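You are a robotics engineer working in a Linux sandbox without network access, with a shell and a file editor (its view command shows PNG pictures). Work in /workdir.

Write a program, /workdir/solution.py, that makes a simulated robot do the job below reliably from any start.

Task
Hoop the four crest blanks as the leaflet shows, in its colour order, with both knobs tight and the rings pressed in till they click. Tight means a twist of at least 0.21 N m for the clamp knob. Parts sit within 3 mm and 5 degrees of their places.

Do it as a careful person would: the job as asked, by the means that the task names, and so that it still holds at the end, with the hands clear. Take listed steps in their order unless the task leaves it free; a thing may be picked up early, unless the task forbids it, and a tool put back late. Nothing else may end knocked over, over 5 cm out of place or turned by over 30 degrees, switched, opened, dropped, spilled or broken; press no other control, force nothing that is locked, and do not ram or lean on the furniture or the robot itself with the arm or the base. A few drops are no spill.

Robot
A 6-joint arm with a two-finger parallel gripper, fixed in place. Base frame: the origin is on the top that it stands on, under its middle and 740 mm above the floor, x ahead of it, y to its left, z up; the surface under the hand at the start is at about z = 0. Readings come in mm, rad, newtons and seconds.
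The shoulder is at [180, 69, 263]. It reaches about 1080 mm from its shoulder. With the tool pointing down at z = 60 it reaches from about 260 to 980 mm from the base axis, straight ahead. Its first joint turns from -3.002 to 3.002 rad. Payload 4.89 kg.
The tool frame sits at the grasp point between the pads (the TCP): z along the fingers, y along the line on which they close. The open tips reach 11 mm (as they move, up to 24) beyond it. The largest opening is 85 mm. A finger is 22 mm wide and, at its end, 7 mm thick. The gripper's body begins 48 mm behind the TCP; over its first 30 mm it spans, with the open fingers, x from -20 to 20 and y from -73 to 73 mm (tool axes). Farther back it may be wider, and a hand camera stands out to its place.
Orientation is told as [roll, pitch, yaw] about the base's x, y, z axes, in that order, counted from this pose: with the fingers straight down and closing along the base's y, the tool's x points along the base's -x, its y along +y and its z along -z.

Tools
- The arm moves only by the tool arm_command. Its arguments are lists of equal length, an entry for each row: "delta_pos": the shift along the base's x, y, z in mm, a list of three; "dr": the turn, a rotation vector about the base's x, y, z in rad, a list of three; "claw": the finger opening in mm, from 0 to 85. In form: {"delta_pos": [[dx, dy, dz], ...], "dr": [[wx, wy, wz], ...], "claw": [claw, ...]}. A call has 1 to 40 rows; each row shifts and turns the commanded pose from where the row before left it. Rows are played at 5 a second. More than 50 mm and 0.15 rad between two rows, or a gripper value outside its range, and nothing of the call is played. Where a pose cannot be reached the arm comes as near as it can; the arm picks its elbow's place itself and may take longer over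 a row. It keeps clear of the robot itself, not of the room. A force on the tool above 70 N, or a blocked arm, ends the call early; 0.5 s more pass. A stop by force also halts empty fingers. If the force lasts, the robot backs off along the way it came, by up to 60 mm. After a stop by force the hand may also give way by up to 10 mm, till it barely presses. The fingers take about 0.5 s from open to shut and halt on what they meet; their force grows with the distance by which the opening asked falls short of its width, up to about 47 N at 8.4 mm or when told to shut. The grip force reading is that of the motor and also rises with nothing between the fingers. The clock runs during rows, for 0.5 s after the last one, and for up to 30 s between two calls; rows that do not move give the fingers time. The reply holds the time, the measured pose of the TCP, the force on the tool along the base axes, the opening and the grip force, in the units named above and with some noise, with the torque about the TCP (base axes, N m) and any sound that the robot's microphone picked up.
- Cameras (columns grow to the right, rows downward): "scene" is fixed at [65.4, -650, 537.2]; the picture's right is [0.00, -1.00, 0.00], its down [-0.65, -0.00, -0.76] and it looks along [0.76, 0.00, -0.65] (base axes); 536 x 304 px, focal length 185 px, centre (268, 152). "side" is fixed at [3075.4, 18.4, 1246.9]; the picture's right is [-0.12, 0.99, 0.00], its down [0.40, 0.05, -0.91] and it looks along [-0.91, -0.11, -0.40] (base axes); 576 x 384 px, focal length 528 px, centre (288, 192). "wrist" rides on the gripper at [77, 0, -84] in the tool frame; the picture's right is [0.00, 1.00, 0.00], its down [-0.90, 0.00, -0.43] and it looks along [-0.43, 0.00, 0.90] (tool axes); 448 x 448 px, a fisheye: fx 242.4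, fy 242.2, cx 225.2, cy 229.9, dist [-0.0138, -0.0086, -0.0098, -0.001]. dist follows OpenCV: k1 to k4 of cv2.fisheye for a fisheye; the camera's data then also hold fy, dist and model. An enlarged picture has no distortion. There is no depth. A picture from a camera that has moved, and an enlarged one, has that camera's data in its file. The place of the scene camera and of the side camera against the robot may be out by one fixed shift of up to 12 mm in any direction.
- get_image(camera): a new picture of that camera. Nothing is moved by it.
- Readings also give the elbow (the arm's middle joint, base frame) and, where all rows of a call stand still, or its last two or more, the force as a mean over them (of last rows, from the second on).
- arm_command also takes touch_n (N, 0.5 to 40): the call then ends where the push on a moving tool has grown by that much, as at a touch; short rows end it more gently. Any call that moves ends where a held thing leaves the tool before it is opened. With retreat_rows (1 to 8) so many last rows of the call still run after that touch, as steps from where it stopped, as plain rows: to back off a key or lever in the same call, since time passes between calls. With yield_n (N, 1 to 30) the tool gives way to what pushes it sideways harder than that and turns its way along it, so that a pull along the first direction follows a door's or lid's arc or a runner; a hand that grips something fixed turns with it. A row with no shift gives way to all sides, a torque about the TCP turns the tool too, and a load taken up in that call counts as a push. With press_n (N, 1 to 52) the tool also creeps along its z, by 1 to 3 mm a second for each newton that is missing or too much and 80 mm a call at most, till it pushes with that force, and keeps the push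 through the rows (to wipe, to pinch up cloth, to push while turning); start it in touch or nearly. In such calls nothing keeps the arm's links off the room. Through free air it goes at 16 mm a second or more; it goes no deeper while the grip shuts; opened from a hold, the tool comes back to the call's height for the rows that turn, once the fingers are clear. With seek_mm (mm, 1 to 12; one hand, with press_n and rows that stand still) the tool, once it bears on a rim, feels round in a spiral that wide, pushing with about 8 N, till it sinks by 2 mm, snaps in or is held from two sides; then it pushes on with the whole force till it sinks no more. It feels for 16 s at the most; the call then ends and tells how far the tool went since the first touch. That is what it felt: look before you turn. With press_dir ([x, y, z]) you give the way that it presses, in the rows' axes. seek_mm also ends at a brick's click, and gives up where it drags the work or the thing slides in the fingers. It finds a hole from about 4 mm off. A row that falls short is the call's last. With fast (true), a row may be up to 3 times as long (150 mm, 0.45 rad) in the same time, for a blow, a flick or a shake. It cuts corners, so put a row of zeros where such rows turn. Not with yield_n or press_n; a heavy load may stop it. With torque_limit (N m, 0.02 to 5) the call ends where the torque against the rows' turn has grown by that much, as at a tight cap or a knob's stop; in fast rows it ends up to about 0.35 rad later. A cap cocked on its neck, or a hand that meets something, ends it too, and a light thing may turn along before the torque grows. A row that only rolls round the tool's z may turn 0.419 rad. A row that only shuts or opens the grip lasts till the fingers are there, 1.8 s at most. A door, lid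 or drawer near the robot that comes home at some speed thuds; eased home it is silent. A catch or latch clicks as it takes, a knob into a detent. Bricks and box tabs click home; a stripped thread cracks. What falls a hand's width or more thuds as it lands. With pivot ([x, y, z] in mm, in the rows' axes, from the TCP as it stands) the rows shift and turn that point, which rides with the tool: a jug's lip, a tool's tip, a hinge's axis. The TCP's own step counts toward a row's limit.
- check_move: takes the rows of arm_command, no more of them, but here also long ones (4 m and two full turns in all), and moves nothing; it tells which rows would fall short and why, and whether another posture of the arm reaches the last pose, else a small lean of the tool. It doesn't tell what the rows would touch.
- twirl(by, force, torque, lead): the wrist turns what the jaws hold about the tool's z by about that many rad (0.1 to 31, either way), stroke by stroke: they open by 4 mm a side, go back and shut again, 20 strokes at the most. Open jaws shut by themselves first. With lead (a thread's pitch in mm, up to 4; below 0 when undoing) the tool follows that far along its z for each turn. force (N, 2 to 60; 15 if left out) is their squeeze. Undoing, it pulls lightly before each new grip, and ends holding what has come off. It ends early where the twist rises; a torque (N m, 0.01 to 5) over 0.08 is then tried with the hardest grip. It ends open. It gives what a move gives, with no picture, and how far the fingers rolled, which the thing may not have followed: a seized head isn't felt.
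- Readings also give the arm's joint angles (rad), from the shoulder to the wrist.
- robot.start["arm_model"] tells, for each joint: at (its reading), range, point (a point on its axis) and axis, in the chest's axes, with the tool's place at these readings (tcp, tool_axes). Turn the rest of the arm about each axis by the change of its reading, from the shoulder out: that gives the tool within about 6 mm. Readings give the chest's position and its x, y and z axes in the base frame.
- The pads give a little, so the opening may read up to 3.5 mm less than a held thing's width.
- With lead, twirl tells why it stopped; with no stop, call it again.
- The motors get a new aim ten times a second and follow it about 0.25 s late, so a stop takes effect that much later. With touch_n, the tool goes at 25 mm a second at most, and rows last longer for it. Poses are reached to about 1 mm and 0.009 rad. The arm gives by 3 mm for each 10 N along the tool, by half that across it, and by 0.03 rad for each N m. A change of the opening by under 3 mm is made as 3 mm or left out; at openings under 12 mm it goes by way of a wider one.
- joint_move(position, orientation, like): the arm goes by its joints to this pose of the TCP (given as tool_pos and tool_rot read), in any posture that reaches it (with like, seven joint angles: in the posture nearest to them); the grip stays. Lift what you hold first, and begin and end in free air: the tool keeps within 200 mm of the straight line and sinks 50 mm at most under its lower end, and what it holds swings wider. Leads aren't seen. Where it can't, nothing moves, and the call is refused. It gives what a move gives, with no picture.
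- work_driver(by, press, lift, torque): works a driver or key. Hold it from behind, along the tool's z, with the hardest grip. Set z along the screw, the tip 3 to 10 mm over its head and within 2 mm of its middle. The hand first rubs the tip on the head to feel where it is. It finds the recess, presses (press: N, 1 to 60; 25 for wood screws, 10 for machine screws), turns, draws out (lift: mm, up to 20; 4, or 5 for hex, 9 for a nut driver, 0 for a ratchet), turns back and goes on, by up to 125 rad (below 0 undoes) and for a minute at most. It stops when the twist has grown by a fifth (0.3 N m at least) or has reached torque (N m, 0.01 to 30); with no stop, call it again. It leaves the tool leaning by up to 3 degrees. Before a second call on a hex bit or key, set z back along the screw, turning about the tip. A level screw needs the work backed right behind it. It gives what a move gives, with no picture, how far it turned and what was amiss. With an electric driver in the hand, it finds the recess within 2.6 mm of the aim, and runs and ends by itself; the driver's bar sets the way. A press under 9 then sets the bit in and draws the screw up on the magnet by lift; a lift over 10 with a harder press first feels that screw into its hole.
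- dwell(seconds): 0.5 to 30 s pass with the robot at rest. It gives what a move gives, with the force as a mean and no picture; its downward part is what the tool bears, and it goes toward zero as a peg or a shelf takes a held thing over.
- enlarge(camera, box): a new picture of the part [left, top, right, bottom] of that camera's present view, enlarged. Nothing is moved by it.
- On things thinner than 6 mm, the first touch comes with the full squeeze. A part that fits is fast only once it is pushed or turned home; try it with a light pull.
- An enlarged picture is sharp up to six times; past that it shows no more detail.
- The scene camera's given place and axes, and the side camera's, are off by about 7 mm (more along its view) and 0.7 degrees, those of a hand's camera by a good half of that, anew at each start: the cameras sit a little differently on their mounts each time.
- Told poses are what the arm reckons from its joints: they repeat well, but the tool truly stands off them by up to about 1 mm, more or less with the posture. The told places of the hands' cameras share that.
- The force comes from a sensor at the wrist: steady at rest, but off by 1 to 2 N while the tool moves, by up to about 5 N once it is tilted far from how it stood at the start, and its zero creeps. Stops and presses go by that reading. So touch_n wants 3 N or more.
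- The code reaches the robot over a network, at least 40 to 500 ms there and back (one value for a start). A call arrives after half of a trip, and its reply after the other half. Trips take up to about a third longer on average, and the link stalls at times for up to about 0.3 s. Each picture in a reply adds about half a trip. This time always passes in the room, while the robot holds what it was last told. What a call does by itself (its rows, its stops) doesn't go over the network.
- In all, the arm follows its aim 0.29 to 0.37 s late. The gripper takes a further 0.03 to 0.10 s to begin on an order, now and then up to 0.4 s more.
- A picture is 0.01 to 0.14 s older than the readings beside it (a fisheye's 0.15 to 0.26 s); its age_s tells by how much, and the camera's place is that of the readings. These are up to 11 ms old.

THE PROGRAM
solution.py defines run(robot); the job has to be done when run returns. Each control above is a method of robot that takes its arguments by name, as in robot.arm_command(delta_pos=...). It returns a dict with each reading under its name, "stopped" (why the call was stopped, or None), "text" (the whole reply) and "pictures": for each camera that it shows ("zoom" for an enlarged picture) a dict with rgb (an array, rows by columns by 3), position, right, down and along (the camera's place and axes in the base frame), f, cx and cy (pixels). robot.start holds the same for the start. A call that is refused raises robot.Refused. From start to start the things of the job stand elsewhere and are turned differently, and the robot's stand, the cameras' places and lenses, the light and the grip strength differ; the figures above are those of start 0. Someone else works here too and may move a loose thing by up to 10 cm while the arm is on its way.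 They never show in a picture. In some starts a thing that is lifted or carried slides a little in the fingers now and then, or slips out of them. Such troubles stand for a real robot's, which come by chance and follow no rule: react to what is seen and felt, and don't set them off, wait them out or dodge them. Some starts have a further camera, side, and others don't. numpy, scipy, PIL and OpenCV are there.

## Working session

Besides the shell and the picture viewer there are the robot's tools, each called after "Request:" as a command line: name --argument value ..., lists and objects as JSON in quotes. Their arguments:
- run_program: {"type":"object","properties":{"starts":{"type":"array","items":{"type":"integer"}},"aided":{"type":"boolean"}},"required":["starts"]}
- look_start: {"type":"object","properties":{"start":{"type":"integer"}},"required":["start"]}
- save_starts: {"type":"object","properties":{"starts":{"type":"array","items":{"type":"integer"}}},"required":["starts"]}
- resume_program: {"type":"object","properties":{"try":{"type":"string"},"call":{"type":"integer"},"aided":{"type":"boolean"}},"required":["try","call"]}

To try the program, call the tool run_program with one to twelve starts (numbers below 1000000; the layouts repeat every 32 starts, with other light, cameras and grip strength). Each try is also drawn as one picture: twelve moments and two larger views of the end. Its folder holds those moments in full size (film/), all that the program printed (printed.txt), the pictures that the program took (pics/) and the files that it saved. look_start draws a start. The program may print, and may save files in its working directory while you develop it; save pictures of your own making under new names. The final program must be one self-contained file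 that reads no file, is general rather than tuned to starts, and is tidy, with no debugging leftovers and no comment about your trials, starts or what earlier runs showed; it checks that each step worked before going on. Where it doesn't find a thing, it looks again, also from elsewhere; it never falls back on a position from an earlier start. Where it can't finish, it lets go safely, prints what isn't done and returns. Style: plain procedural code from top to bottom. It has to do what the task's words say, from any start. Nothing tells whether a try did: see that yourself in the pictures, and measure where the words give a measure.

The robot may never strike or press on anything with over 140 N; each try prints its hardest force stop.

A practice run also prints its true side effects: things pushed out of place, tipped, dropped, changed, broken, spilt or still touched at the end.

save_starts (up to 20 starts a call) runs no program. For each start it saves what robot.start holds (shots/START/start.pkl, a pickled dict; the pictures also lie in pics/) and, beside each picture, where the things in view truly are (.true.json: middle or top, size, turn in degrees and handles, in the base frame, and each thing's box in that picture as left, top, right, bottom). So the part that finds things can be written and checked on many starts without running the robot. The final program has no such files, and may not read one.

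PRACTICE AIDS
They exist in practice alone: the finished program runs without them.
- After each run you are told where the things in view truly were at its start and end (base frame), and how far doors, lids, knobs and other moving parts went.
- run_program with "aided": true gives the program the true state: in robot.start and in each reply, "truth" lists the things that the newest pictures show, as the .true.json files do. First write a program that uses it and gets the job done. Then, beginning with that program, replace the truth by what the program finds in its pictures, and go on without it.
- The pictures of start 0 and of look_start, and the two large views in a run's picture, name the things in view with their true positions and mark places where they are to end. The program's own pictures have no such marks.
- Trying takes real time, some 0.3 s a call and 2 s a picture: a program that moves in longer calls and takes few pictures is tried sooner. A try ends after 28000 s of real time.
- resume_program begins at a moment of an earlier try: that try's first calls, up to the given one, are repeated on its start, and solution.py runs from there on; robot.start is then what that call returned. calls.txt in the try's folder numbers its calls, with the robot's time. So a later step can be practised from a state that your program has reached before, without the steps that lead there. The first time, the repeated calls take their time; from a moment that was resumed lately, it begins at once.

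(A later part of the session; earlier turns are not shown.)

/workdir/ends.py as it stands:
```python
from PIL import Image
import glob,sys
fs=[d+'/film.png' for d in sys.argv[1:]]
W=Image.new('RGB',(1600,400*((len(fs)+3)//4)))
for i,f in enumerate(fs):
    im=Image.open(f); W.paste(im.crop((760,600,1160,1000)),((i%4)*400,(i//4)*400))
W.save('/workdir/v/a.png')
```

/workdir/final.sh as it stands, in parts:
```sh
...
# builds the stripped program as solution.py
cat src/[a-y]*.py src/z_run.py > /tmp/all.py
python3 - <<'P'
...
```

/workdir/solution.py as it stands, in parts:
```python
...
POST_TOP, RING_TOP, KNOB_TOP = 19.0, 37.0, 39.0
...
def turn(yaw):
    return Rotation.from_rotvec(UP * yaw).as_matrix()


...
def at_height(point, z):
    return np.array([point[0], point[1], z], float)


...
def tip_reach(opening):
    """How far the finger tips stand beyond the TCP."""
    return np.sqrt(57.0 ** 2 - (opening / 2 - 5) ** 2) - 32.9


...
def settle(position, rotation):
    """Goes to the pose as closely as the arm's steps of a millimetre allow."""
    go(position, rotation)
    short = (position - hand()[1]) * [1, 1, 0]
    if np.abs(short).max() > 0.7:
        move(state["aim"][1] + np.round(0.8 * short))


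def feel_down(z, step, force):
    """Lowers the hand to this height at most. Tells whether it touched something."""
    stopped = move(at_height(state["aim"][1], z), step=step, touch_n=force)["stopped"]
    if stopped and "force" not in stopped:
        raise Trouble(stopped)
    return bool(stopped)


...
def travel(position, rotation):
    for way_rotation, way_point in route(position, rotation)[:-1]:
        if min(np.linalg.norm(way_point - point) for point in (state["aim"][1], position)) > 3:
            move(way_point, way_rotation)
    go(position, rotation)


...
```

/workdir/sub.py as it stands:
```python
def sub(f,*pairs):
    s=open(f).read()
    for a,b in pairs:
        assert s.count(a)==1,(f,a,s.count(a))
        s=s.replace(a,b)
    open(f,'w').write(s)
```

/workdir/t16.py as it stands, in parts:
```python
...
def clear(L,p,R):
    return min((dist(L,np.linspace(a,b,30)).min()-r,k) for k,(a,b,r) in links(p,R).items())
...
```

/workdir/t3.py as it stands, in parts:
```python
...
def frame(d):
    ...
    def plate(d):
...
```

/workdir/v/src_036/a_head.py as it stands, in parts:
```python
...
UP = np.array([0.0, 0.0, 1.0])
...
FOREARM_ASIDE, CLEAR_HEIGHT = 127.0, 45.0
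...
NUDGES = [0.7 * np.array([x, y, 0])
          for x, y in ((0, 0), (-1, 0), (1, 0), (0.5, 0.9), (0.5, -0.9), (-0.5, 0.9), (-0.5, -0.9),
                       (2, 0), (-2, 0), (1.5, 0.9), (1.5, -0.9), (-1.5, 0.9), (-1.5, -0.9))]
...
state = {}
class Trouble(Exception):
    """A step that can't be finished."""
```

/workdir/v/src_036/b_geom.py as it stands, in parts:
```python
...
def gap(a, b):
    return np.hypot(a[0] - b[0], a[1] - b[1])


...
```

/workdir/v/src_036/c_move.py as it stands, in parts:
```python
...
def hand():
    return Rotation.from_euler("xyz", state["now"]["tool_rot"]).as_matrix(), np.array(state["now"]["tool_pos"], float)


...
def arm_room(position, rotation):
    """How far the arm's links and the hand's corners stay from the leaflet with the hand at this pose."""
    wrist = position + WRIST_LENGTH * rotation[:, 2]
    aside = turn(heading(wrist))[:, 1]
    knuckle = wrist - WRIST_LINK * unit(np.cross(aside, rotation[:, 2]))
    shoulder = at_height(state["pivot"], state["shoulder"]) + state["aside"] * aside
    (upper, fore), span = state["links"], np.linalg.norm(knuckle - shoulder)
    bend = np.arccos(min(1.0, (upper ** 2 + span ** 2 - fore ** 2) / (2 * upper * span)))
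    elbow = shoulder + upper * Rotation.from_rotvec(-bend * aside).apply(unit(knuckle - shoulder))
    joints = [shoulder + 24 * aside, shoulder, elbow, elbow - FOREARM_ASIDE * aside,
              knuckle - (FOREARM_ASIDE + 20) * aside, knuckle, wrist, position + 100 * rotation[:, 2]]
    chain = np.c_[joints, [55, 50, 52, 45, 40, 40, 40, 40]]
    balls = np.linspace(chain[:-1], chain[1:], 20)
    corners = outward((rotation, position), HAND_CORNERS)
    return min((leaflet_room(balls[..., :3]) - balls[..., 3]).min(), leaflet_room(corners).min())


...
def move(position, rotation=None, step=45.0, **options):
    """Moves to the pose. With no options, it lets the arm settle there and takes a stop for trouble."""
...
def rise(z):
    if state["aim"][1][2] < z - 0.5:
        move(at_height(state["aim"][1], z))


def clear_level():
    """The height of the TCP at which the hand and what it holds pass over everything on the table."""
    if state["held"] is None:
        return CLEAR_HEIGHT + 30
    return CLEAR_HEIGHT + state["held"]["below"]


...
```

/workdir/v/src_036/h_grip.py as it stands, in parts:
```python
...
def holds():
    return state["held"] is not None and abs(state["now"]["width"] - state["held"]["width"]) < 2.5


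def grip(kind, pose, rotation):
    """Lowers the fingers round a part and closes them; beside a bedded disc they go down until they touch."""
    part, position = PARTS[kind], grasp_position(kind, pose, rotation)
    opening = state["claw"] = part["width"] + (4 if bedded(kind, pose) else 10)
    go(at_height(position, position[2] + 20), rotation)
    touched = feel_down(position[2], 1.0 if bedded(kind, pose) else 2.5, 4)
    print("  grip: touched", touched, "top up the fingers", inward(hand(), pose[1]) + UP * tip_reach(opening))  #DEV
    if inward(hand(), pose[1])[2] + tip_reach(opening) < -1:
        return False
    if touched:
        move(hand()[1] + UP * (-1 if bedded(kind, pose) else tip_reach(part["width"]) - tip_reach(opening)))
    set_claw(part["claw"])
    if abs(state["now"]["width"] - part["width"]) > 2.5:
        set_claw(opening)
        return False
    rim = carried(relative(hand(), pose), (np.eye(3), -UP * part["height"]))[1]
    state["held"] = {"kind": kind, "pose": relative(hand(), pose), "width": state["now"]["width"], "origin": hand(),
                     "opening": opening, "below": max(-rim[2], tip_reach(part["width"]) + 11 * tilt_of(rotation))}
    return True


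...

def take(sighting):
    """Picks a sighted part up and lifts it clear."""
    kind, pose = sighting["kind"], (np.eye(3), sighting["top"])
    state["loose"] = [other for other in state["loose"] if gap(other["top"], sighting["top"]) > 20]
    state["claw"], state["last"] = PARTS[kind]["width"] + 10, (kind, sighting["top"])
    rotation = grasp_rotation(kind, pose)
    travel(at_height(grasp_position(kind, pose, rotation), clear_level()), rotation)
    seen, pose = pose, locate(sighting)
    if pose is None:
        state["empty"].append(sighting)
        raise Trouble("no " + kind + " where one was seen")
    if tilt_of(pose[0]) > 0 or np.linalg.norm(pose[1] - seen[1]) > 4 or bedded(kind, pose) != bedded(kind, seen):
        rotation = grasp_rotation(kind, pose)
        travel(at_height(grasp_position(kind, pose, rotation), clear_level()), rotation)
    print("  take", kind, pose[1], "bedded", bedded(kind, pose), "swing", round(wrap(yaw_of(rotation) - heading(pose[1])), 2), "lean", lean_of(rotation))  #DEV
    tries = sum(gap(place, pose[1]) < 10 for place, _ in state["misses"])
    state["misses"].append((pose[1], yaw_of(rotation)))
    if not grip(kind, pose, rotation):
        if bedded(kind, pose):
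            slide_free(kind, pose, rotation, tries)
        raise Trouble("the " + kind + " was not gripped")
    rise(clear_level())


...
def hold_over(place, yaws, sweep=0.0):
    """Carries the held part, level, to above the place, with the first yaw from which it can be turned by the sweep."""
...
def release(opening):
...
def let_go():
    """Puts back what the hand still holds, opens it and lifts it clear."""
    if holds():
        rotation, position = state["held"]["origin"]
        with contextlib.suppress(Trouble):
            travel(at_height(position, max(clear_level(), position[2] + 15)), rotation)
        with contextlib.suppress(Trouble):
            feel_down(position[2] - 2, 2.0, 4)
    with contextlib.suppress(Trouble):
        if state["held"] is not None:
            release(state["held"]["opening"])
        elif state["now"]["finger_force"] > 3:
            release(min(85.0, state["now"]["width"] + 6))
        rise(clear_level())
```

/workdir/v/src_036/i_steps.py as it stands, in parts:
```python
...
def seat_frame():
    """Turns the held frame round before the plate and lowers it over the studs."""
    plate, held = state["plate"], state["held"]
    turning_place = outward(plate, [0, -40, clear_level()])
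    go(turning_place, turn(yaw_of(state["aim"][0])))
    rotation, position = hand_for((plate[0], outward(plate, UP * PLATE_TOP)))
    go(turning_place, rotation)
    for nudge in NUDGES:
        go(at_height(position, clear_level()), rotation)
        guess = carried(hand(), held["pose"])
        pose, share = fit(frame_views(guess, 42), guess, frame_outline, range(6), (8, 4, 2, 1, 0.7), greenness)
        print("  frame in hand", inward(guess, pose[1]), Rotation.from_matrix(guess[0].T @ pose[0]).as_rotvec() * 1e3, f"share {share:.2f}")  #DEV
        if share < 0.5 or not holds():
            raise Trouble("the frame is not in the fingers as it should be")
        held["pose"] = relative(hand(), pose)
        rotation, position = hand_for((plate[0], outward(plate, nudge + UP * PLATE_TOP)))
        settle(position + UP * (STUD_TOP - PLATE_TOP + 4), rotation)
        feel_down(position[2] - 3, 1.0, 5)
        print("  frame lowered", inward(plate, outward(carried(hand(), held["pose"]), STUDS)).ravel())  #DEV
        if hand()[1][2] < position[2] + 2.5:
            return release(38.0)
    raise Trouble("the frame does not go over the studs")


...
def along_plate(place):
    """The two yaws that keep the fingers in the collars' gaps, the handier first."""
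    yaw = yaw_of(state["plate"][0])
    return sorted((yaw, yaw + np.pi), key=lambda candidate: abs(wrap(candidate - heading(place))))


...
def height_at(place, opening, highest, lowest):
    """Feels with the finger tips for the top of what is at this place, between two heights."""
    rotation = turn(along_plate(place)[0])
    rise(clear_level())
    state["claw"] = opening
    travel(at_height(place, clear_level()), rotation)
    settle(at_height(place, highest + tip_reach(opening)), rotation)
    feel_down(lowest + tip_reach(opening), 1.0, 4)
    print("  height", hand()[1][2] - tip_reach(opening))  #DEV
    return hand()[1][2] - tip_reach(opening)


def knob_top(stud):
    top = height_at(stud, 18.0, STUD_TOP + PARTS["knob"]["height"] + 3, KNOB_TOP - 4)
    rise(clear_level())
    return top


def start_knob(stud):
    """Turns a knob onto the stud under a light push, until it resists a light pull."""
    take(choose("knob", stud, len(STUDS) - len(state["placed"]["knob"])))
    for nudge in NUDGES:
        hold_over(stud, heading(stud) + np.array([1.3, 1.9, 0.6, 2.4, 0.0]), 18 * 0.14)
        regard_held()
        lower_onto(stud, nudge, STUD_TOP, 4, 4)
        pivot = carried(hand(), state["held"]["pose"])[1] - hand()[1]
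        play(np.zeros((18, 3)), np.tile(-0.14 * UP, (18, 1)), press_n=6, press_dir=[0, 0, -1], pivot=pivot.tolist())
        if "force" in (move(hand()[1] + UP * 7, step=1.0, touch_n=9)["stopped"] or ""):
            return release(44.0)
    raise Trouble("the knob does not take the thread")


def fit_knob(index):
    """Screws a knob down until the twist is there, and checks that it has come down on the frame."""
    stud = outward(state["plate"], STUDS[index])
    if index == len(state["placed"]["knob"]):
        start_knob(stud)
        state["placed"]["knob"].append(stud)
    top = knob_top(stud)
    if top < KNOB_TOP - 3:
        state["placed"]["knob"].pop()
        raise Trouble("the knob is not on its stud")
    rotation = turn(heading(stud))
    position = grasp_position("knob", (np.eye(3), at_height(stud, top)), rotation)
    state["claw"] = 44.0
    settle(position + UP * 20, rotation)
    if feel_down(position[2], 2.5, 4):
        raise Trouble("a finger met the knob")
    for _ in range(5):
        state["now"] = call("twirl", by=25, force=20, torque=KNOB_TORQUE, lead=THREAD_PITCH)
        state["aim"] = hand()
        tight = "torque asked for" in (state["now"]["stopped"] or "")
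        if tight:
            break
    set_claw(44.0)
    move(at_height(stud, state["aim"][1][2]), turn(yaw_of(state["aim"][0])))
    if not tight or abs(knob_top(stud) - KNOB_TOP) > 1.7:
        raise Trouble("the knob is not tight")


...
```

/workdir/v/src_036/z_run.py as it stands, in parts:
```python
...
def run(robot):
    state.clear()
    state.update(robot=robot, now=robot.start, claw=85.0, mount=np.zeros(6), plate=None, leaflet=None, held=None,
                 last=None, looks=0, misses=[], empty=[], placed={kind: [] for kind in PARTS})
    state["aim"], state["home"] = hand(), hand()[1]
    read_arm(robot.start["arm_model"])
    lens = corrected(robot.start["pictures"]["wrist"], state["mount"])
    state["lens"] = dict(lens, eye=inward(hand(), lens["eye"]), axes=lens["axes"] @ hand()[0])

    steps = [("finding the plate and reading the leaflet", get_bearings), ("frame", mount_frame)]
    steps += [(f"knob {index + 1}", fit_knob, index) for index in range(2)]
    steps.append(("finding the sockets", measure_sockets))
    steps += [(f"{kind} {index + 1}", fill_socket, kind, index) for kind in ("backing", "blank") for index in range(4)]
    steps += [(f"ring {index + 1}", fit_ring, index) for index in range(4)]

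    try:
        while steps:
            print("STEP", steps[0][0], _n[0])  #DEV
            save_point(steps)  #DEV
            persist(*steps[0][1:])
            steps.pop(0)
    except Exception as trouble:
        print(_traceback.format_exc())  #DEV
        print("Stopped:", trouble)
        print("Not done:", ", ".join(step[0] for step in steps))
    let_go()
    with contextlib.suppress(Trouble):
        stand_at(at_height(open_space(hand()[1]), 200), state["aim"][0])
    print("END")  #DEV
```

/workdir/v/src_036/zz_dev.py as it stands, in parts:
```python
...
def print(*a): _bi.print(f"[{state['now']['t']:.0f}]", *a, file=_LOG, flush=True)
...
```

```bash
cd /workdir && python3 - <<'E'
from sub import sub
sub('src/c_move.py',
('''    joints = [shoulder + 24 * aside, shoulder, elbow, elbow - FOREARM_ASIDE * aside,
              knuckle - (FOREARM_ASIDE + 20) * aside, knuckle, wrist, position + 100 * rotation[:, 2]]
    chain = np.c_[joints, [55, 50, 52, 45, 40, 40, 40, 40]]
''','''    joints = [shoulder, elbow, elbow - FOREARM_ASIDE * aside, knuckle - (FOREARM_ASIDE + 20) * aside,
              knuckle, wrist, position + 100 * rotation[:, 2]]
    chain = np.c_[joints, [50, 52, 45, 40, 40, 40, 40]]
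'''))
sub('src/h_grip.py',
('''def grip(kind, pose, rotation):''','''def resists():
    """Whether the held part stays down under a light pull."""
    start = hand()[1]
    move(start + UP * 14, step=1.0, touch_n=9)
    print("  pull", hand()[1][2] - start[2], state["now"]["ft_force"], state["now"]["stopped"])  #DEV
    return hand()[1][2] < start[2] + 4


def grip(kind, pose, rotation):'''),
('"""Picks a sighted part up and lifts it clear."""','"""Goes to a sighted part, looks at it closely and grips it."""'),
('''        raise Trouble("the " + kind + " was not gripped")
    rise(clear_level())
''','''        raise Trouble("the " + kind + " was not gripped")
'''),
('''    """Puts back what the hand still holds, opens it and lifts it clear."""
    if holds():
        rotation, position = state["held"]["origin"]
        with contextlib.suppress(Trouble):
''','''    """Puts back what the hand still holds, unless that is fast, opens the hand and lifts it clear."""
    loose = False
    with contextlib.suppress(Trouble):
        loose = holds() and not resists()
    if loose:
        rotation, position = state["held"]["origin"]
        with contextlib.suppress(Trouble):
'''))
sub('src/i_steps.py',
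('''    for nudge in NUDGES:
        hold_over(stud, heading''','''    for nudge in NUDGES:
        if gap(hand()[1], stud) < 15 and resists():
            return release(44.0)
        rise(clear_level())
        hold_over(stud, heading'''),
('''        if "force" in (move(hand()[1] + UP * 7, step=1.0, touch_n=9)["stopped"] or ""):
            return release(44.0)
''',''),
('''        take(sighting)
        for nudge''','''        take(sighting)
        rise(clear_level())
        for nudge'''))
E
sed -n '/^def start_knob/,/^def fit_knob/p' src/i_steps.py; sed -n '/^def let_go/,$p' src/h_grip.py; ls runs/036_start101/point_* | head -30 | tr '\n' ' '
```

```text
def start_knob(stud):
    """Turns a knob onto the stud under a light push, until it resists a light pull."""
    take(choose("knob", stud, len(STUDS) - len(state["placed"]["knob"])))
    for nudge in NUDGES:
        if gap(hand()[1], stud) < 15 and resists():
            return release(44.0)
        rise(clear_level())
        hold_over(stud, heading(stud) + np.array([1.3, 1.9, 0.6, 2.4, 0.0]), 18 * 0.14)
        regard_held()
        lower_onto(stud, nudge, STUD_TOP, 4, 4)
        pivot = carried(hand(), state["held"]["pose"])[1] - hand()[1]
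        play(np.zeros((18, 3)), np.tile(-0.14 * UP, (18, 1)), press_n=6, press_dir=[0, 0, -1], pivot=pivot.tolist())
    raise Trouble("the knob does not take the thread")


def fit_knob(index):
def let_go():
    """Puts back what the hand still holds, unless that is fast, opens the hand and lifts it clear."""
    loose = False
    with contextlib.suppress(Trouble):
        loose = holds() and not resists()
    if loose:
        rotation, position = state["held"]["origin"]
        with contextlib.suppress(Trouble):
            travel(at_height(position, max(clear_level(), position[2] + 15)), rotation)
        with contextlib.suppress(Trouble):
            feel_down(position[2] - 2, 2.0, 4)
    with contextlib.suppress(Trouble):
        if state["held"] is not None:
            release(state["held"]["opening"])
        elif state["now"]["finger_force"] > 3:
            release(min(85.0, state["now"]["width"] + 6))
        rise(clear_level())
runs/036_start101/point_0.pkl runs/036_start101/point_202.pkl runs/036_start101/point_233.pkl runs/036_start101/point_241.pkl runs/036_start101/point_262.pkl runs/036_start101/point_283.pkl runs/036_start101/point_29.pkl runs/036_start101/point_305.pkl runs/036_start101/point_326.pkl runs/036_start101/point_346.pkl runs/036_start101/point_366.pkl runs/036_start101/point_386.pkl runs/036_start101/point_406.pkl runs/036_start101/point_432.pkl runs/036_start101/point_456.pkl runs/036_start101/point_481.pkl runs/036_start101/point_55.pkl 
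```

```bash
cd /workdir && python3 - <<'E'
from sub import sub
sub('src/h_grip.py',
('''    """Puts back what the hand still holds, unless that is fast, opens the hand and lifts it clear."""
    loose = False
    with contextlib.suppress(Trouble):
        loose = holds() and not resists()
    if loose:
''','''    """Puts back what the hand still holds, opens it and lifts it clear."""
    if holds():
'''))
E
./mk.sh runs/036_start101/point_55.pkl && cat >> solution.py <<'E'

_persist = persist
def persist(step, *a):
    if step is not fit_knob: raise RuntimeError("done")
    if a[0] == 1: state["_skip"] = True
    _persist(step, *a)
_release = release
def release(opening):
    _release(opening)
    if state.pop("_skip", False): raise Trouble("forced: knob left started on its stud")
E
```

```text
(no output)
```

Request:
resume_program --try "036_start101" --call 55 --aided true

```text
start 101: the program ran to its end; ended at 614 s after 117 calls; force stops 0; side effects: none; picture: runs/037_start101/film.png
truly, at the start (base frame, mm): crest frame middle [234.0, 578.0, 20.0], turned -136.0 degrees; backing disc middle [313.0, 888.0, 20.0], turned -140.0 degrees; crest blank middle [-62.0, 420.0, 21.0], turned -106.0 degrees; backing disc middle [361.0, 830.0, 20.0], turned -140.0 degrees; crest blank middle [-206.0, 461.0, 21.0], turned -106.0 degrees; backing disc middle [409.0, 772.0, 20.0], turned -140.0 degrees; crest blank middle [11.0, 400.0, 21.0], turned -106.0 degrees; backing disc middle [457.0, 715.0, 20.0], turned -140.0 degrees; crest blank middle [-134.0, 440.0, 21.0], turned -106.0 degrees; clamp knob middle [424.0, 876.0, 11.0], turned -66.0 degrees; clamp knob middle [77.0, 671.0, 11.0], turned -72.0 degrees; hoop ring middle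 [162.0, 755.0, 7.0], turned -96.0 degrees; hoop ring middle [89.0, 814.0, 7.0], turned -49.0 degrees; hoop ring middle [37.0, 735.0, 7.0], turned 161.0 degrees; hoop ring middle [-33.0, 609.0, 7.0], turned -140.0 degrees; hooping leaflet middle [335.0, 394.0, 133.0], turned -130.0 degrees
truly, at the end (base frame, mm): crest frame middle [160.0, 619.0, 20.0], turned -135.0 degrees; backing disc middle [313.0, 888.0, 20.0], turned -140.0 degrees; crest blank middle [-62.0, 420.0, 21.0], turned -106.0 degrees; backing disc middle [361.0, 830.0, 20.0], turned -140.0 degrees; crest blank middle [-206.0, 461.0, 21.0], turned -106.0 degrees; backing disc middle [409.0, 772.0, 20.0], turned -140.0 degrees; crest blank middle [11.0, 400.0, 21.0], turned -106.0 degrees; backing disc middle [457.0, 715.0, 20.0], turned -140.0 degrees; crest blank middle [-134.0, 440.0, 21.0], turned -106.0 degrees; clamp knob middle [286.0, 729.0, 28.0], turned -48.0 degrees; clamp knob middle [49.0, 491.0, 28.0], turned -61.0 degrees; hoop ring middle [162.0, 755.0, 7.0], turned -96.0 degrees; hoop ring middle [89.0, 814.0, 7.0], turned -49.0 degrees; hoop ring middle [37.0, 735.0, 7.0], turned 161.0 degrees; hoop ring middle [-33.0, 609.0, 7.0], turned -140.0 degrees; blank board middle [-98.0, 430.0, 10.0], turned -106.0 degrees
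```

```bash
cd /workdir; grep -v "stock [bfr]\|measure knob score 0.[1-4]" runs/037_start101/log.txt | cut -c1-200 | head -60
```

```text
[0] STEP finding the plate and reading the leaflet 0
[96] RESUMED knob 1
[102]   measure knob score 0.77 share 0.94 contrast 0.80 [424.41 874.89  23.47] [-0.   -0.01  0.  ]
[102]   take knob [424.98 875.81  22.  ] bedded False swing 0.0 lean [-0.   -0.15  0.  ]
[108]   grip: touched False top up the fingers [ 0.61 -0.05 11.47]
[116]   measure knob score 0.66 share 0.92 contrast 0.76 [286.77 728.19  67.48] [-0.   -0.01  0.  ]
[116]   in hand: moved [-0.22  0.6   0.32] axis [-0.01  0.01  0.  ] TRUTH clamp knob [-0.56  0.56 -0.11] tilt 0
[118]   settled: off [ 0.12 -0.15]
[120]   lowered: off [-0.1   0.12] underside 23.34
[126]   pull 0.0 [0.4, 1.2, 0.5] stopped in row 6: the force on the tool changed by as much as was asked; the commanded pose now lies on the row's line, as far along as the tool got
[136]   height 46.440524096682005
[275]   height 40.840524096681996
[276] TROUBLE fit_knob (0,) the knob is not tight
[294] stock knob [ 77. 671.  22.]0.74
[305]   measure knob score 0.67 share 0.61 contrast 0.67 [286.01 729.11  44.47] [ 0.03 -0.05 -0.  ]
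[336]   height 40.840524096681996
[364]   height 40.64052409668199
[365] STEP knob 2 115
[367]   measure knob score 0.78 share 0.96 contrast 0.81 [ 77.46 670.1   23.7 ] [ 0.   -0.01  0.  ]
[367]   take knob [ 77.7  671.02  22.  ] bedded False swing 0.0 lean [0. 0. 0.]
[373]   grip: touched False top up the fingers [-0.07 -0.21 12.38]
[379]   measure knob score 0.68 share 0.91 contrast 0.81 [ 48.94 490.89  67.17] [ 0.   -0.01 -0.  ]
[379]   in hand: moved [0.32 0.69 0.28] axis [-0.01  0.   -0.  ] TRUTH clamp knob [0.36 0.58 0.1 ] tilt 0
[381]   settled: off [0.61 0.1 ]
[383]   lowered: off [-0.11 -0.03] underside 23.53
[389]   pull 0.0 [0.2, 2.0, -1.6] stopped in row 6: the force on the tool changed by as much as was asked; the commanded pose now lies on the row's line, as far along as the tool got
[391] TROUBLE fit_knob (1,) forced: knob left started on its stud
[411] stock knob [ 48. 489.  39.]0.64 [160. 754.  34.]0.09
[423]   measure knob score 0.80 share 0.90 contrast 0.79 [ 48.7  491.35  47.7 ] [ 0.03  0.   -0.  ]
[423]   found near knob [ 48.7  491.35  47.7 ] 0.03
[448]   measure knob score 0.72 share 0.78 contrast 0.76 [ 49.29 491.16  45.05] [ 0.   -0.01  0.  ]
[453]   measure knob score 0.73 share 0.95 contrast 0.76 [ 49.26 491.01  45.32] [ 0.   -0.01  0.  ]
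[456]   take knob [ 49.26 491.01  45.32] bedded False swing -0.0 lean [-0.01 -0.01  0.  ]
[459]   grip: touched False top up the fingers [-0.14 -0.21 11.9 ]
[462]   pull 0.0 [-0.6, -0.1, -0.6] stopped in row 6: the force on the tool changed by as much as was asked; the commanded pose now lies on the row's line, as far along as the tool got
[471]   height 46.040524096682
[611]   height 40.14052409668199
[612] STEP finding the sockets 171
[612] Traceback (most recent call last):
  File "solution.py", line 1498, in run
    persist(*steps[0][1:])
    ~~~~~~~^^^^^^^^^^^^^^^
  File "solution.py", line 1576, in persist
    if step is not fit_knob: raise RuntimeError("done")
                             ^^^^^^^^^^^^^^^^^^^^^^^^^^
RuntimeError: done

[612] Stopped: done
[612] Not done: finding the sockets, backing 1, backing 2, backing 3, backing 4, blank 1, blank 2, blank 3, blank 4, ring 1, ring 2, ring 3, ring 4
[614] END
[614] ROOM [(69, 63), (70, 64), (61, 65), (68, 67), (66, 67), (57, 71)]
```

```bash
cd /workdir && cat > t41.py <<'E'
import re,sys,collections,numpy as np
np.set_printoptions(suppress=True,precision=1,linewidth=220)
A=collections.defaultdict(list)
for d in sys.argv[1:]:
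    step=None; last=collections.OrderedDict()
    for l in open(d+'/log.txt'):
        m=re.search(r'STEP (\w+ ?\d?)',l)
        if m: step=m.group(1)
        m=re.search(r'  height ([\d.]+)',l)
        if m: last[step]=float(m.group(1))
    ref={'knob':39,'backing':19,'blank':22,'ring':37}
    row={k:[v-ref[k] for s,v in last.items() if s.split()[0]==k] for k in ref}
    print(d[5:].ljust(14),*[f'{k} {np.array(v)}' for k,v in row.items()])
    for k,v in row.items(): A[k]+=v
for k,v in A.items(): print(k,len(v),'mean %.2f sd %.2f min %.2f max %.2f'%(np.mean(v),np.std(v),min(v),max(v)))
E
python3 t41.py runs/030_* runs/034_* runs/036_*; grep -B3 -h "snap" runs/03[046]_*/log.txt | grep snap | awk '{print $3}' | sort -n | awk 'NR==1||NR%10==0{printf "%.1f ",$1} END{print $1}'
```

```text
030_start46    knob [0.3 0.1] backing [ 0.3  0.2  0.2 -0.2] blank [-0.  -0.1 -0.  -0.2] ring [1.6 1.6 1.7 1.9]
030_start64    knob [0.2 0.2] backing [0.1 0.2 0.1 0.1] blank [ 0.1 -0.1 -0.  -0. ] ring [1.7 1.5 1.8 1.6]
030_start65    knob [0.4 0.3] backing [0.2 0.4 0.3 0.1] blank [ 0.2 -0.1  0.2  0.3] ring [1.6 1.8 1.8 1.7]
030_start66    knob [-0.1 -0.2] backing [-0.2 -0.3 -0.2 -0.6] blank [-0.4 -0.4 -0.4 -0.4] ring [1.3 1.1 1.2 1.2]
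030_start67    knob [0.1 0. ] backing [ 0.2 -0.2 -0.2 -0.1] blank [-0.1 -0.  -0.2 -0.1] ring [1.6 1.7 1.6 1.7]
030_start68    knob [-0.1  0.1] backing [-0.2  0.2  0.1  0.1] blank [-0.5 -0.4 -0.2 -0.1] ring [1.5 1.2 1.6 1.5]
030_start69    knob [1.2 1.2] backing [1.1 0.8 0.9 0.9] blank [0.7 0.5 0.6 0.7] ring [2.6 2.3 2.4 2.4]
030_start70    knob [0.4 0.3] backing [ 0.4  0.3 -0.  -0. ] blank [ 0.1  0.1 -0.   0.1] ring [1.9 1.7 1.8 1.9]
034_start71    knob [0.4 0.2] backing [0.4 0.3 0.2 0.2] blank [ 0.2  0.1 -0.  -0.1] ring [1.6 1.7 1.8 1.9]
034_start72    knob [0.2 0.4] backing [-0.   0.2  0.1 -0.1] blank [-0.  -0.1 -0.1  0.1] ring [1.8 1.6 1.6 1.7]
034_start73    knob [-0.1  0.3] backing [-0.2 -0.3 -0.1 -0. ] blank [-0.3 -0.4  0.1 -0.3] ring [1.7 1.9 1.5 1.7]
034_start74    knob [0.4 0.3] backing [0.1 0.5 0.3 0.3] blank [-0.   0.2 -0.  -0. ] ring [1.7 1.9 1.7 1.9]
034_start75    knob [0.3 0.2] backing [0.4 0.3 0.2 0.3] blank [ 0.1  0.2 -0.  -0. ] ring [1.9 1.6 1.6 1.7]
034_start76    knob [-0.1  0.4] backing [-0.2  0.1  0.2  0.1] blank [-0.2 -0.1 -0.  -0.1] ring [1.7 1.6 1.4 2. ]
034_start77    knob [0. 0.] backing [-0.  -0.  -0.4  0.3] blank [-0.3 -0.3 -0.3 -0.3] ring [1.5 1.3 1.5 1.4]
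034_start79    knob [0.2 0.5] backing [-0.   0.4  0.4  0.5] blank [-0.   0.3  0.4  0.3] ring [1.9 2.2 2.  2. ]
036_start100   knob [0.7 0.3] backing [0.8 0.4 0.2 0.3] blank [0.6 0.6 0.7 0.4] ring [2.2 2.2 2.2 2.1]
036_start101   knob [1.6 1.1] backing [1.6 1.2 1.1 1.3] blank [1.3 1.2 1.1 1. ] ring [2.8 3.  2.8 2.7]
036_start102   knob [0.6 0.4] backing [0.6 0.3 0.7 0.2] blank [0.4 0.3 0.2 0.2] ring [2.  1.9 2.  1.9]
036_start110   knob [0.2 0.3] backing [0.2 0.2 0.3 0.5] blank [ 0.2 -0.   0.2  0.1] ring [1.7 1.8 2.1 1.7]
036_start96    knob [ 0.1 -0.3] backing [ 0.2 -0.  -0.1  0.1] blank [-0.  -0.3 -0.1 -0.5] ring [1.5 1.6 1.4 1.2]
036_start97    knob [-0.2 -0.1] backing [-0.3 -0.2 -0.5 -0.3] blank [-0.5 -0.5 -0.5 -0.4] ring [1.3 1.4 1.2 1.2]
036_start98    knob [0.4 0. ] backing [ 0.2 -0.1 -0.1  0.2] blank [-0.2 -0.  -0.   0.1] ring [1.7 1.8 1.8 1.5]
036_start99    knob [ 0.3 -0.1] backing [ 0.3  0.2 -0.   0.2] blank [-0.2 -0.  -0.2 -0.3] ring [1.7 1.6 1.3 1.7]
knob 48 mean 0.32 sd 0.37 min -0.26 max 1.64
backing 96 mean 0.18 sd 0.38 min -0.62 max 1.58
blank 96 mean 0.02 sd 0.36 min -0.52 max 1.28
ring 96 mean 1.73 sd 0.36 min 1.07 max 2.97
36.8 37.1 37.3 37.3 37.4 37.5 37.5 37.6 37.7 38.2 38.971474183561746
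```

```bash
cd /workdir && python3 - <<'E'
from sub import sub
sub('src/i_steps.py',
('''    rotation = turn(along_plate(place)[0])
    rise(clear_level())
    state["claw"] = opening
    travel(at_height(place, clear_level()), rotation)
    settle(at_height(place, highest + tip_reach(opening)), rotation)
    feel_down(lowest + tip_reach(opening), 1.0, 4)
    print("  height", hand()[1][2] - tip_reach(opening))  #DEV
    return hand()[1][2] - tip_reach(opening)
''','''    rotation, reach = turn(along_plate(place)[0]), tip_reach(opening) + state["bias"]
    rise(clear_level())
    state["claw"] = opening
    travel(at_height(place, clear_level()), rotation)
    settle(at_height(place, highest + reach), rotation)
    feel_down(lowest + reach, 1.0, 4)
    print("  height", hand()[1][2] - reach)  #DEV
    return hand()[1][2] - reach
'''),
('''    """Screws a knob down until the twist is there, and checks that it has come down on the frame."""''',
'''    """Screws a knob down until the twist is there, and checks that it has come down on the frame.

    The tight knobs' tops also tell by how much the arm's own heights are out at the plate.
    """'''),
('''    if not tight or abs(knob_top(stud) - KNOB_TOP) > 1.7:
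        raise Trouble("the knob is not tight")
''','''    excess = knob_top(stud) - KNOB_TOP
    if not tight or abs(excess) > 3:
        raise Trouble("the knob is not tight")
    state["bias"] += excess / (index + 1)
'''))
sub('src/z_run.py',('last=None, looks=0,','last=None, looks=0, bias=0.0,'))
E
sed -i 's/state.update(d\[.state.\]); state.update(keep)/state.update(d["state"]); state.update(keep)/' src/zz_dev.py; ./final.sh; python3 lint.py | head -7; ./mk.sh
```

```text
unused top ['run']
undefined top side
undefined top x
undefined top y
undefined top z
long lines 0 120 lines 1488
keys {'white': 6, 'lens': 4, 'looks': 2, 'home': 2, 'plate': 26, 'empty': 2, 'order': 3, 'clutter': 3, 'bias': 2, 'loose': 10, 'links': 4, 'frame': 4, 'placed': 11, 'aside': 5, 'robot': 2, 'leaflet': 2, 'last': 6, 'sockets': 3, 'held': 24, 'aim': 30, 'mount': 3, 'pivot': 12, 'misses': 3, 'claw': 12, 'now': 15, 'shoulder': 4}
```

Request:
run_program --starts '[101,103,104,105,106,107,108,109]' --aided true

```text
start 101: the program ran to its end; ended at 857 s after 394 calls; force stops 0; side effects: none; picture: runs/038_start101/film.png
truly, at the start (base frame, mm): crest frame middle [234.0, 578.0, 20.0], turned -136.0 degrees; backing disc middle [313.0, 888.0, 20.0], turned -140.0 degrees; crest blank middle [-62.0, 420.0, 21.0], turned -106.0 degrees; backing disc middle [361.0, 830.0, 20.0], turned -140.0 degrees; crest blank middle [-206.0, 461.0, 21.0], turned -106.0 degrees; backing disc middle [409.0, 772.0, 20.0], turned -140.0 degrees; crest blank middle [11.0, 400.0, 21.0], turned -106.0 degrees; backing disc middle [457.0, 715.0, 20.0], turned -140.0 degrees; crest blank middle [-134.0, 440.0, 21.0], turned -106.0 degrees; clamp knob middle [424.0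, 876.0, 11.0], turned -66.0 degrees; clamp knob middle [77.0, 671.0, 11.0], turned -72.0 degrees; hoop ring middle [162.0, 755.0, 7.0], turned -96.0 degrees; hoop ring middle [89.0, 814.0, 7.0], turned -49.0 degrees; hoop ring middle [37.0, 735.0, 7.0], turned 161.0 degrees; hoop ring middle [-33.0, 609.0, 7.0], turned -140.0 degrees; hooping leaflet middle [335.0, 394.0, 133.0], turned -130.0 degrees
truly, at the end (base frame, mm): crest frame middle [159.0, 619.0, 20.0], turned -135.0 degrees; crest blank middle [231.0, 691.0, 21.0], turned -149.0 degrees; crest blank middle [183.0, 643.0, 21.0], turned -162.0 degrees; crest blank middle [135.0, 594.0, 21.0], turned -139.0 degrees; crest blank middle [87.0, 547.0, 21.0], turned -159.0 degrees; clamp knob middle [286.0, 729.0, 28.0], turned -46.0 degrees; clamp knob middle [49.0, 491.0, 28.0], turned -63.0 degrees; hoop ring middle [231.0, 691.0, 30.0], turned -123.0 degrees; hoop ring middle [87.0, 547.0, 30.0], turned -79.0 degrees; hoop ring middle [183.0, 643.0, 30.0], turned 124.0 degrees; hoop ring middle [135.0, 595.0, 30.0], turned 179.0 degrees; frame rest middle [231.0, 541.0, 6.0], turned -135.0 degrees; blank board middle [-98.0, 430.0, 10.0], turned -106.0 degrees; hooping leaflet middle [335.0, 394.0, 133.0], turned -130.0 degrees; backing board middle [385.0, 801.0, 10.0], turned -140.0 degrees

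start 103: the program ran to its end; ended at 887 s after 400 calls; force stops 0; side effects: none; picture: runs/038_start103/film.png
truly, at the start (base frame, mm): crest frame middle [563.0, -170.0, 20.0], turned 174.0 degrees; backing disc middle [166.0, -404.0, 20.0], turned -19.0 degrees; crest blank middle [800.0, -258.0, 21.0], turned 0.0 degrees; backing disc middle [190.0, -333.0, 20.0], turned -19.0 degrees; crest blank middle [800.0, -408.0, 21.0], turned 0.0 degrees; backing disc middle [214.0, -262.0, 20.0], turned -19.0 degrees; crest blank middle [800.0, -183.0, 21.0], turned 0.0 degrees; backing disc middle [238.0, -191.0, 20.0], turned -19.0 degrees; crest blank middle [800.0, -333.0, 21.0], turned 0.0 degrees; clamp knob middle [323.0, -373.0, 11.0], turned 105.0 degrees; clamp knob middle [918.0, -211.0, 11.0], turned -76.0 degrees; hoop ring middle [434.0, -346.0, 7.0], turned -97.0 degrees; hoop ring middle [545.0, -446.0, 7.0], turned 118.0 degrees; hoop ring middle [556.0, -350.0, 7.0], turned -178.0 degrees; hoop ring middle [694.0, -346.0, 7.0], turned 173.0 degrees; hooping leaflet middle [477.0, 1.0, 133.0], turned -1.0 degrees
truly, at the end (base frame, mm): crest frame middle [499.0, -275.0, 20.0], turned 0.0 degrees; backing disc middle [601.0, -274.0, 18.0], turned 75.0 degrees; crest blank middle [397.0, -275.0, 21.0], turned 29.0 degrees; backing disc middle [533.0, -276.0, 18.0], turned 72.0 degrees; crest blank middle [466.0, -275.0, 21.0], turned 38.0 degrees; backing disc middle [465.0, -274.0, 18.0], turned 66.0 degrees; crest blank middle [533.0, -275.0, 21.0], turned 25.0 degrees; backing disc middle [398.0, -275.0, 18.0], turned 60.0 degrees; crest blank middle [601.0, -274.0, 21.0], turned 34.0 degrees; clamp knob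 middle [332.0, -263.0, 28.0], turned 130.0 degrees; clamp knob middle [668.0, -263.0, 28.0], turned -55.0 degrees; hoop ring middle [397.0, -275.0, 30.0], turned -13.0 degrees; hoop ring middle [533.0, -275.0, 30.0], turned 171.0 degrees; hoop ring middle [465.0, -275.0, 30.0], turned -104.0 degrees; hoop ring middle [601.0, -275.0, 30.0], turned -148.0 degrees; frame rest middle [526.0, -154.0, 6.0], turned 2.0 degrees

start 104: the program ran to its end; ended at 933 s after 414 calls; force stops 0; side effects: none; picture: runs/038_start104/film.png
truly, at the start (base frame, mm): crest frame middle [608.0, -181.0, 20.0], turned 5.0 degrees; backing disc middle [250.0, -425.0, 20.0], turned -1.0 degrees; crest blank middle [861.0, -277.0, 21.0], turned -2.0 degrees; backing disc middle [251.0, -350.0, 20.0], turned -1.0 degrees; crest blank middle [856.0, -427.0, 21.0], turned -2.0 degrees; backing disc middle [252.0, -275.0, 20.0], turned -1.0 degrees; crest blank middle [863.0, -202.0, 21.0], turned -2.0 degrees; backing disc middle [253.0, -200.0, 20.0], turned -1.0 degrees; crest blank middle [859.0, -352.0, 21.0], turned -2.0 degrees; clamp knob middle [111.0, -301.0, 11.0], turned -43.0 degrees; clamp knob middle [958.0, -263.0, 11.0], turned -65.0 degrees; hoop ring middle [460.0, -388.0, 7.0], turned -95.0 degrees; hoop ring middle [336.0, -446.0, 7.0], turned -90.0 degrees; hoop ring middle [540.0, -355.0, 7.0], turned 34.0 degrees; hoop ring middle [746.0, -398.0, 7.0], turned 55.0 degrees; backing board middle [251.0, -312.0, 10.0], turned -1.0 degrees
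truly, at the end (base frame, mm): crest frame middle [550.0, -275.0, 20.0], turned 0.0 degrees; backing disc middle [652.0, -274.0, 18.0], turned 82.0 degrees; crest blank middle [448.0, -275.0, 21.0], turned 27.0 degrees; backing disc middle [584.0, -275.0, 18.0], turned 82.0 degrees; crest blank middle [516.0, -275.0, 21.0], turned 35.0 degrees; backing disc middle [448.0, -275.0, 18.0], turned 78.0 degrees; crest blank middle [584.0, -275.0, 21.0], turned 22.0 degrees; crest blank middle [652.0, -275.0, 21.0], turned 30.0 degrees; clamp knob middle [382.0, -263.0, 28.0], turned 20.0 degrees; clamp knob middle [718.0, -263.0, 28.0], turned -55.0 degrees; hoop ring middle [448.0, -275.0, 30.0], turned -36.0 degrees; hoop ring middle [652.0, -274.0, 30.0], turned -16.0 degrees; hoop ring middle [516.0, -275.0, 30.0], turned 100.0 degrees; hoop ring middle [584.0, -275.0, 30.0], turned 95.0 degrees; frame rest middle [608.0, -181.0, 6.0], turned 5.0 degrees; blank board middle [860.0, -315.0, 10.0], turned -2.0 degrees

start 105: the program ran to its end; ended at 985 s after 408 calls; force stops 0; side effects: none; picture: runs/038_start105/film.png
truly, at the start (base frame, mm): crest frame middle [620.0, 227.0, 20.0], turned 20.0 degrees; backing disc middle [853.0, 448.0, 20.0], turned -175.0 degrees; crest blank middle [211.0, 303.0, 21.0], turned -173.0 degrees; backing disc middle [860.0, 374.0, 20.0], turned -175.0 degrees; crest blank middle [192.0, 452.0, 21.0], turned -173.0 degrees; backing disc middle [866.0, 299.0, 20.0], turned -175.0 degrees; crest blank middle [220.0, 228.0, 21.0], turned -173.0 degrees; backing disc middle [873.0, 224.0, 20.0], turned -175.0 degrees; crest blank middle [202.0, 377.0, 21.0], turned -173.0 degrees; clamp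 knob middle [666.0, 420.0, 11.0], turned -19.0 degrees; clamp knob middle [401.0, 479.0, 11.0], turned 35.0 degrees; hoop ring middle [514.0, 422.0, 7.0], turned 140.0 degrees; hoop ring middle [309.0, 456.0, 7.0], turned -43.0 degrees; hoop ring middle [625.0, 156.0, 7.0], turned 103.0 degrees; hoop ring middle [392.0, 407.0, 7.0], turned -2.0 degrees; frame rest middle [658.0, 242.0, 6.0], turned -176.0 degrees
truly, at the end (base frame, mm): crest frame middle [550.0, 324.0, 20.0], turned 180.0 degrees; backing disc middle [516.0, 325.0, 18.0], turned 164.0 degrees; crest blank middle [653.0, 324.0, 21.0], turned 146.0 degrees; backing disc middle [652.0, 324.0, 18.0], turned 171.0 degrees; crest blank middle [584.0, 323.0, 21.0], turned 128.0 degrees; backing disc middle [585.0, 324.0, 18.0], turned 174.0 degrees; crest blank middle [516.0, 323.0, 21.0], turned 161.0 degrees; backing disc middle [449.0, 325.0, 18.0], turned 179.0 degrees; crest blank middle [448.0, 325.0, 21.0], turned 138.0 degrees; clamp knob middle [718.0, 313.0, 28.0], turned -1.0 degrees; clamp knob middle [382.0, 313.0, 28.0], turned 41.0 degrees; hoop ring middle [652.0, 324.0, 30.0], turned 109.0 degrees; hoop ring middle [448.0, 324.0, 30.0], turned -90.0 degrees; hoop ring middle [584.0, 324.0, 30.0], turned 144.0 degrees; hoop ring middle [516.0, 324.0, 30.0], turned -64.0 degrees; frame rest middle [658.0, 242.0, 6.0], turned -176.0 degrees

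start 106: the program ran to its end; ended at 983 s after 428 calls; force stops 0; side effects: none; picture: runs/038_start106/film.png
truly, at the start (base frame, mm): crest frame middle [584.0, -88.0, 16.0], turned 178.0 degrees; backing disc middle [302.0, -276.0, 20.0], turned -1.0 degrees; crest blank middle [857.0, -195.0, 21.0], turned 12.0 degrees; backing disc middle [303.0, -201.0, 20.0], turned -1.0 degrees; crest blank middle [889.0, -341.0, 21.0], turned 12.0 degrees; backing disc middle [304.0, -126.0, 20.0], turned -1.0 degrees; crest blank middle [841.0, -122.0, 21.0], turned 12.0 degrees; backing disc middle [305.0, -51.0, 20.0], turned -1.0 degrees; crest blank middle [873.0, -268.0, 21.0], turned 12.0 degrees; clamp knob middle [245.0, -350.0, 11.0], turned 13.0 degrees; clamp knob middle [523.0, -417.0, 11.0], turned -131.0 degrees; hoop ring middle [470.0, -328.0, 7.0], turned -17.0 degrees; hoop ring middle [751.0, -314.0, 7.0], turned -57.0 degrees; hoop ring middle [749.0, -398.0, 7.0], turned 2.0 degrees; hoop ring middle [617.0, -317.0, 7.0], turned 5.0 degrees; frame rest middle [524.0, -122.0, 6.0], turned -1.0 degrees
truly, at the end (base frame, mm): crest frame middle [551.0, -225.0, 20.0], turned 0.0 degrees; crest blank middle [448.0, -224.0, 21.0], turned 35.0 degrees; crest blank middle [517.0, -226.0, 21.0], turned 43.0 degrees; crest blank middle [585.0, -226.0, 21.0], turned 31.0 degrees; backing disc middle [653.0, -225.0, 18.0], turned 44.0 degrees; crest blank middle [653.0, -225.0, 21.0], turned 39.0 degrees; clamp knob middle [382.0, -213.0, 28.0], turned 17.0 degrees; clamp knob middle [718.0, -213.0, 28.0], turned -85.0 degrees; hoop ring middle [449.0, -224.0, 30.0], turned 35.0 degrees; hoop ring middle [585.0,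 -225.0, 30.0], turned -22.0 degrees; hoop ring middle [653.0, -225.0, 30.0], turned 42.0 degrees; hoop ring middle [517.0, -225.0, 30.0], turned 47.0 degrees; frame rest middle [524.0, -122.0, 6.0], turned -1.0 degrees; blank board middle [865.0, -232.0, 10.0], turned 12.0 degrees; hooping leaflet middle [643.0, 83.0, 133.0], turned -5.0 degrees; backing board middle [303.0, -164.0, 10.0], turned -1.0 degrees

start 107: the program ran to its end; ended at 933 s after 400 calls; force stops 0; side effects: none; picture: runs/038_start107/film.png
truly, at the start (base frame, mm): crest frame middle [510.0, -179.0, 20.0], turned 7.0 degrees; backing disc middle [183.0, -427.0, 20.0], turned -4.0 degrees; crest blank middle [811.0, -145.0, 21.0], turned 24.0 degrees; backing disc middle [188.0, -352.0, 20.0], turned -4.0 degrees; crest blank middle [871.0, -283.0, 21.0], turned 24.0 degrees; backing disc middle [193.0, -277.0, 20.0], turned -4.0 degrees; crest blank middle [781.0, -77.0, 21.0], turned 24.0 degrees; backing disc middle [198.0, -202.0, 20.0], turned -4.0 degrees; crest blank middle [841.0, -214.0, 21.0], turned 24.0 degrees; clamp knob middle [571.0, -340.0, 11.0], turned 99.0 degrees; clamp knob middle [807.0, -440.0, 11.0], turned -164.0 degrees; hoop ring middle [285.0, -352.0, 7.0], turned -176.0 degrees; hoop ring middle [404.0, -396.0, 7.0], turned -93.0 degrees; hoop ring middle [488.0, -369.0, 7.0], turned 43.0 degrees; hoop ring middle [687.0, -392.0, 7.0], turned -74.0 degrees; hooping leaflet middle [475.0, 28.0, 133.0], turned -12.0 degrees
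truly, at the end (base frame, mm): crest frame middle [499.0, -275.0, 20.0], turned 0.0 degrees; backing disc middle [601.0, -276.0, 18.0], turned 87.0 degrees; crest blank middle [397.0, -275.0, 21.0], turned 45.0 degrees; backing disc middle [534.0, -275.0, 18.0], turned 87.0 degrees; crest blank middle [466.0, -275.0, 21.0], turned 52.0 degrees; crest blank middle [533.0, -275.0, 21.0], turned 7.0 degrees; backing disc middle [465.0, -275.0, 18.0], turned 61.0 degrees; crest blank middle [601.0, -275.0, 21.0], turned 48.0 degrees; clamp knob middle [332.0, -263.0, 28.0], turned 149.0 degrees; clamp knob middle [668.0, -263.0, 28.0], turned -142.0 degrees; hoop ring middle [601.0, -275.0, 30.0], turned -100.0 degrees; hoop ring middle [397.0, -275.0, 30.0], turned -30.0 degrees; hoop ring middle [465.0, -275.0, 30.0], turned 97.0 degrees; hoop ring middle [533.0, -275.0, 30.0], turned -33.0 degrees; frame rest middle [510.0, -179.0, 6.0], turned 7.0 degrees; blank board middle [826.0, -180.0, 10.0], turned 24.0 degrees

start 108: the program ran to its end; ended at 1024 s after 417 calls; force stops 0; side effects: none; picture: runs/038_start108/film.png
truly, at the start (base frame, mm): crest frame middle [202.0, -549.0, 20.0], turned -95.0 degrees; backing disc middle [335.0, -872.0, 20.0], turned 96.0 degrees; crest blank middle [278.0, -268.0, 21.0], turned 91.0 degrees; backing disc middle [260.0, -880.0, 20.0], turned 96.0 degrees; crest blank middle [428.0, -266.0, 21.0], turned 91.0 degrees; backing disc middle [186.0, -887.0, 20.0], turned 96.0 degrees; crest blank middle [203.0, -270.0, 21.0], turned 91.0 degrees; backing disc middle [111.0, -895.0, 20.0], turned 96.0 degrees; crest blank middle [353.0, -267.0, 21.0], turned 91.0 degrees; clamp knob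 middle [444.0, -654.0, 11.0], turned 179.0 degrees; clamp knob middle [275.0, -154.0, 11.0], turned -7.0 degrees; hoop ring middle [464.0, -870.0, 7.0], turned 77.0 degrees; hoop ring middle [412.0, -554.0, 7.0], turned 175.0 degrees; hoop ring middle [486.0, -745.0, 7.0], turned -64.0 degrees; hoop ring middle [479.0, -388.0, 7.0], turned -132.0 degrees; blank board middle [315.0, -268.0, 10.0], turned 91.0 degrees
truly, at the end (base frame, mm): crest frame middle [325.0, -550.0, 20.0], turned 90.0 degrees; backing disc middle [325.0, -652.0, 18.0], turned 86.0 degrees; crest blank middle [324.0, -651.0, 21.0], turned 74.0 degrees; backing disc middle [324.0, -584.0, 18.0], turned 91.0 degrees; crest blank middle [326.0, -583.0, 21.0], turned 53.0 degrees; backing disc middle [325.0, -516.0, 18.0], turned 96.0 degrees; crest blank middle [324.0, -515.0, 21.0], turned 90.0 degrees; backing disc middle [324.0, -447.0, 18.0], turned 100.0 degrees; crest blank middle [325.0, -448.0, 21.0], turned 62.0 degrees; clamp knob middle [313.0, -718.0, 28.0], turned -166.0 degrees; clamp knob middle [313.0, -382.0, 28.0], turned -5.0 degrees; hoop ring middle [325.0, -448.0, 30.0], turned 60.0 degrees; hoop ring middle [325.0, -652.0, 30.0], turned 121.0 degrees; hoop ring middle [325.0, -584.0, 30.0], turned -84.0 degrees; hoop ring middle [325.0, -516.0, 30.0], turned -166.0 degrees; frame rest middle [228.0, -556.0, 6.0], turned 90.0 degrees

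start 109: the program ran to its end; ended at 864 s after 402 calls; force stops 0; side effects: none; picture: runs/038_start109/film.png
truly, at the start (base frame, mm): crest frame middle [281.0, -466.0, 17.0], turned 87.0 degrees; backing disc middle [529.0, -765.0, 20.0], turned 87.0 degrees; crest blank middle [344.0, -173.0, 21.0], turned 99.0 degrees; backing disc middle [455.0, -761.0, 20.0], turned 87.0 degrees; crest blank middle [492.0, -151.0, 21.0], turned 99.0 degrees; backing disc middle [380.0, -756.0, 20.0], turned 87.0 degrees; crest blank middle [270.0, -184.0, 21.0], turned 99.0 degrees; backing disc middle [305.0, -752.0, 20.0], turned 87.0 degrees; crest blank middle [418.0, -162.0, 21.0], turned 99.0 degrees; clamp knob middle [309.0, -861.0, 11.0], turned 126.0 degrees; clamp knob middle [559.0, -307.0, 11.0], turned -170.0 degrees; hoop ring middle [448.0, -582.0, 7.0], turned 102.0 degrees; hoop ring middle [502.0, -381.0, 7.0], turned -37.0 degrees; hoop ring middle [542.0, -533.0, 7.0], turned 61.0 degrees; hoop ring middle [461.0, -297.0, 7.0], turned -84.0 degrees; hooping leaflet middle [104.0, -608.0, 133.0], turned 88.0 degrees
truly, at the end (base frame, mm): crest frame middle [375.0, -501.0, 20.0], turned 90.0 degrees; backing disc middle [375.0, -399.0, 18.0], turned 64.0 degrees; crest blank middle [375.0, -603.0, 21.0], turned 63.0 degrees; backing disc middle [376.0, -467.0, 18.0], turned 65.0 degrees; crest blank middle [375.0, -535.0, 21.0], turned 45.0 degrees; backing disc middle [375.0, -603.0, 18.0], turned 73.0 degrees; crest blank middle [376.0, -467.0, 21.0], turned 79.0 degrees; backing disc middle [376.0, -535.0, 18.0], turned 78.0 degrees; crest blank middle [375.0, -399.0, 21.0], turned 53.0 degrees; clamp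 knob middle [363.0, -668.0, 28.0], turned 151.0 degrees; clamp knob middle [363.0, -332.0, 28.0], turned -177.0 degrees; hoop ring middle [375.0, -603.0, 30.0], turned 11.0 degrees; hoop ring middle [375.0, -467.0, 30.0], turned -73.0 degrees; hoop ring middle [375.0, -535.0, 30.0], turned 33.0 degrees; hoop ring middle [376.0, -399.0, 30.0], turned -139.0 degrees; frame rest middle [272.0, -532.0, 6.0], turned 85.0 degrees
```

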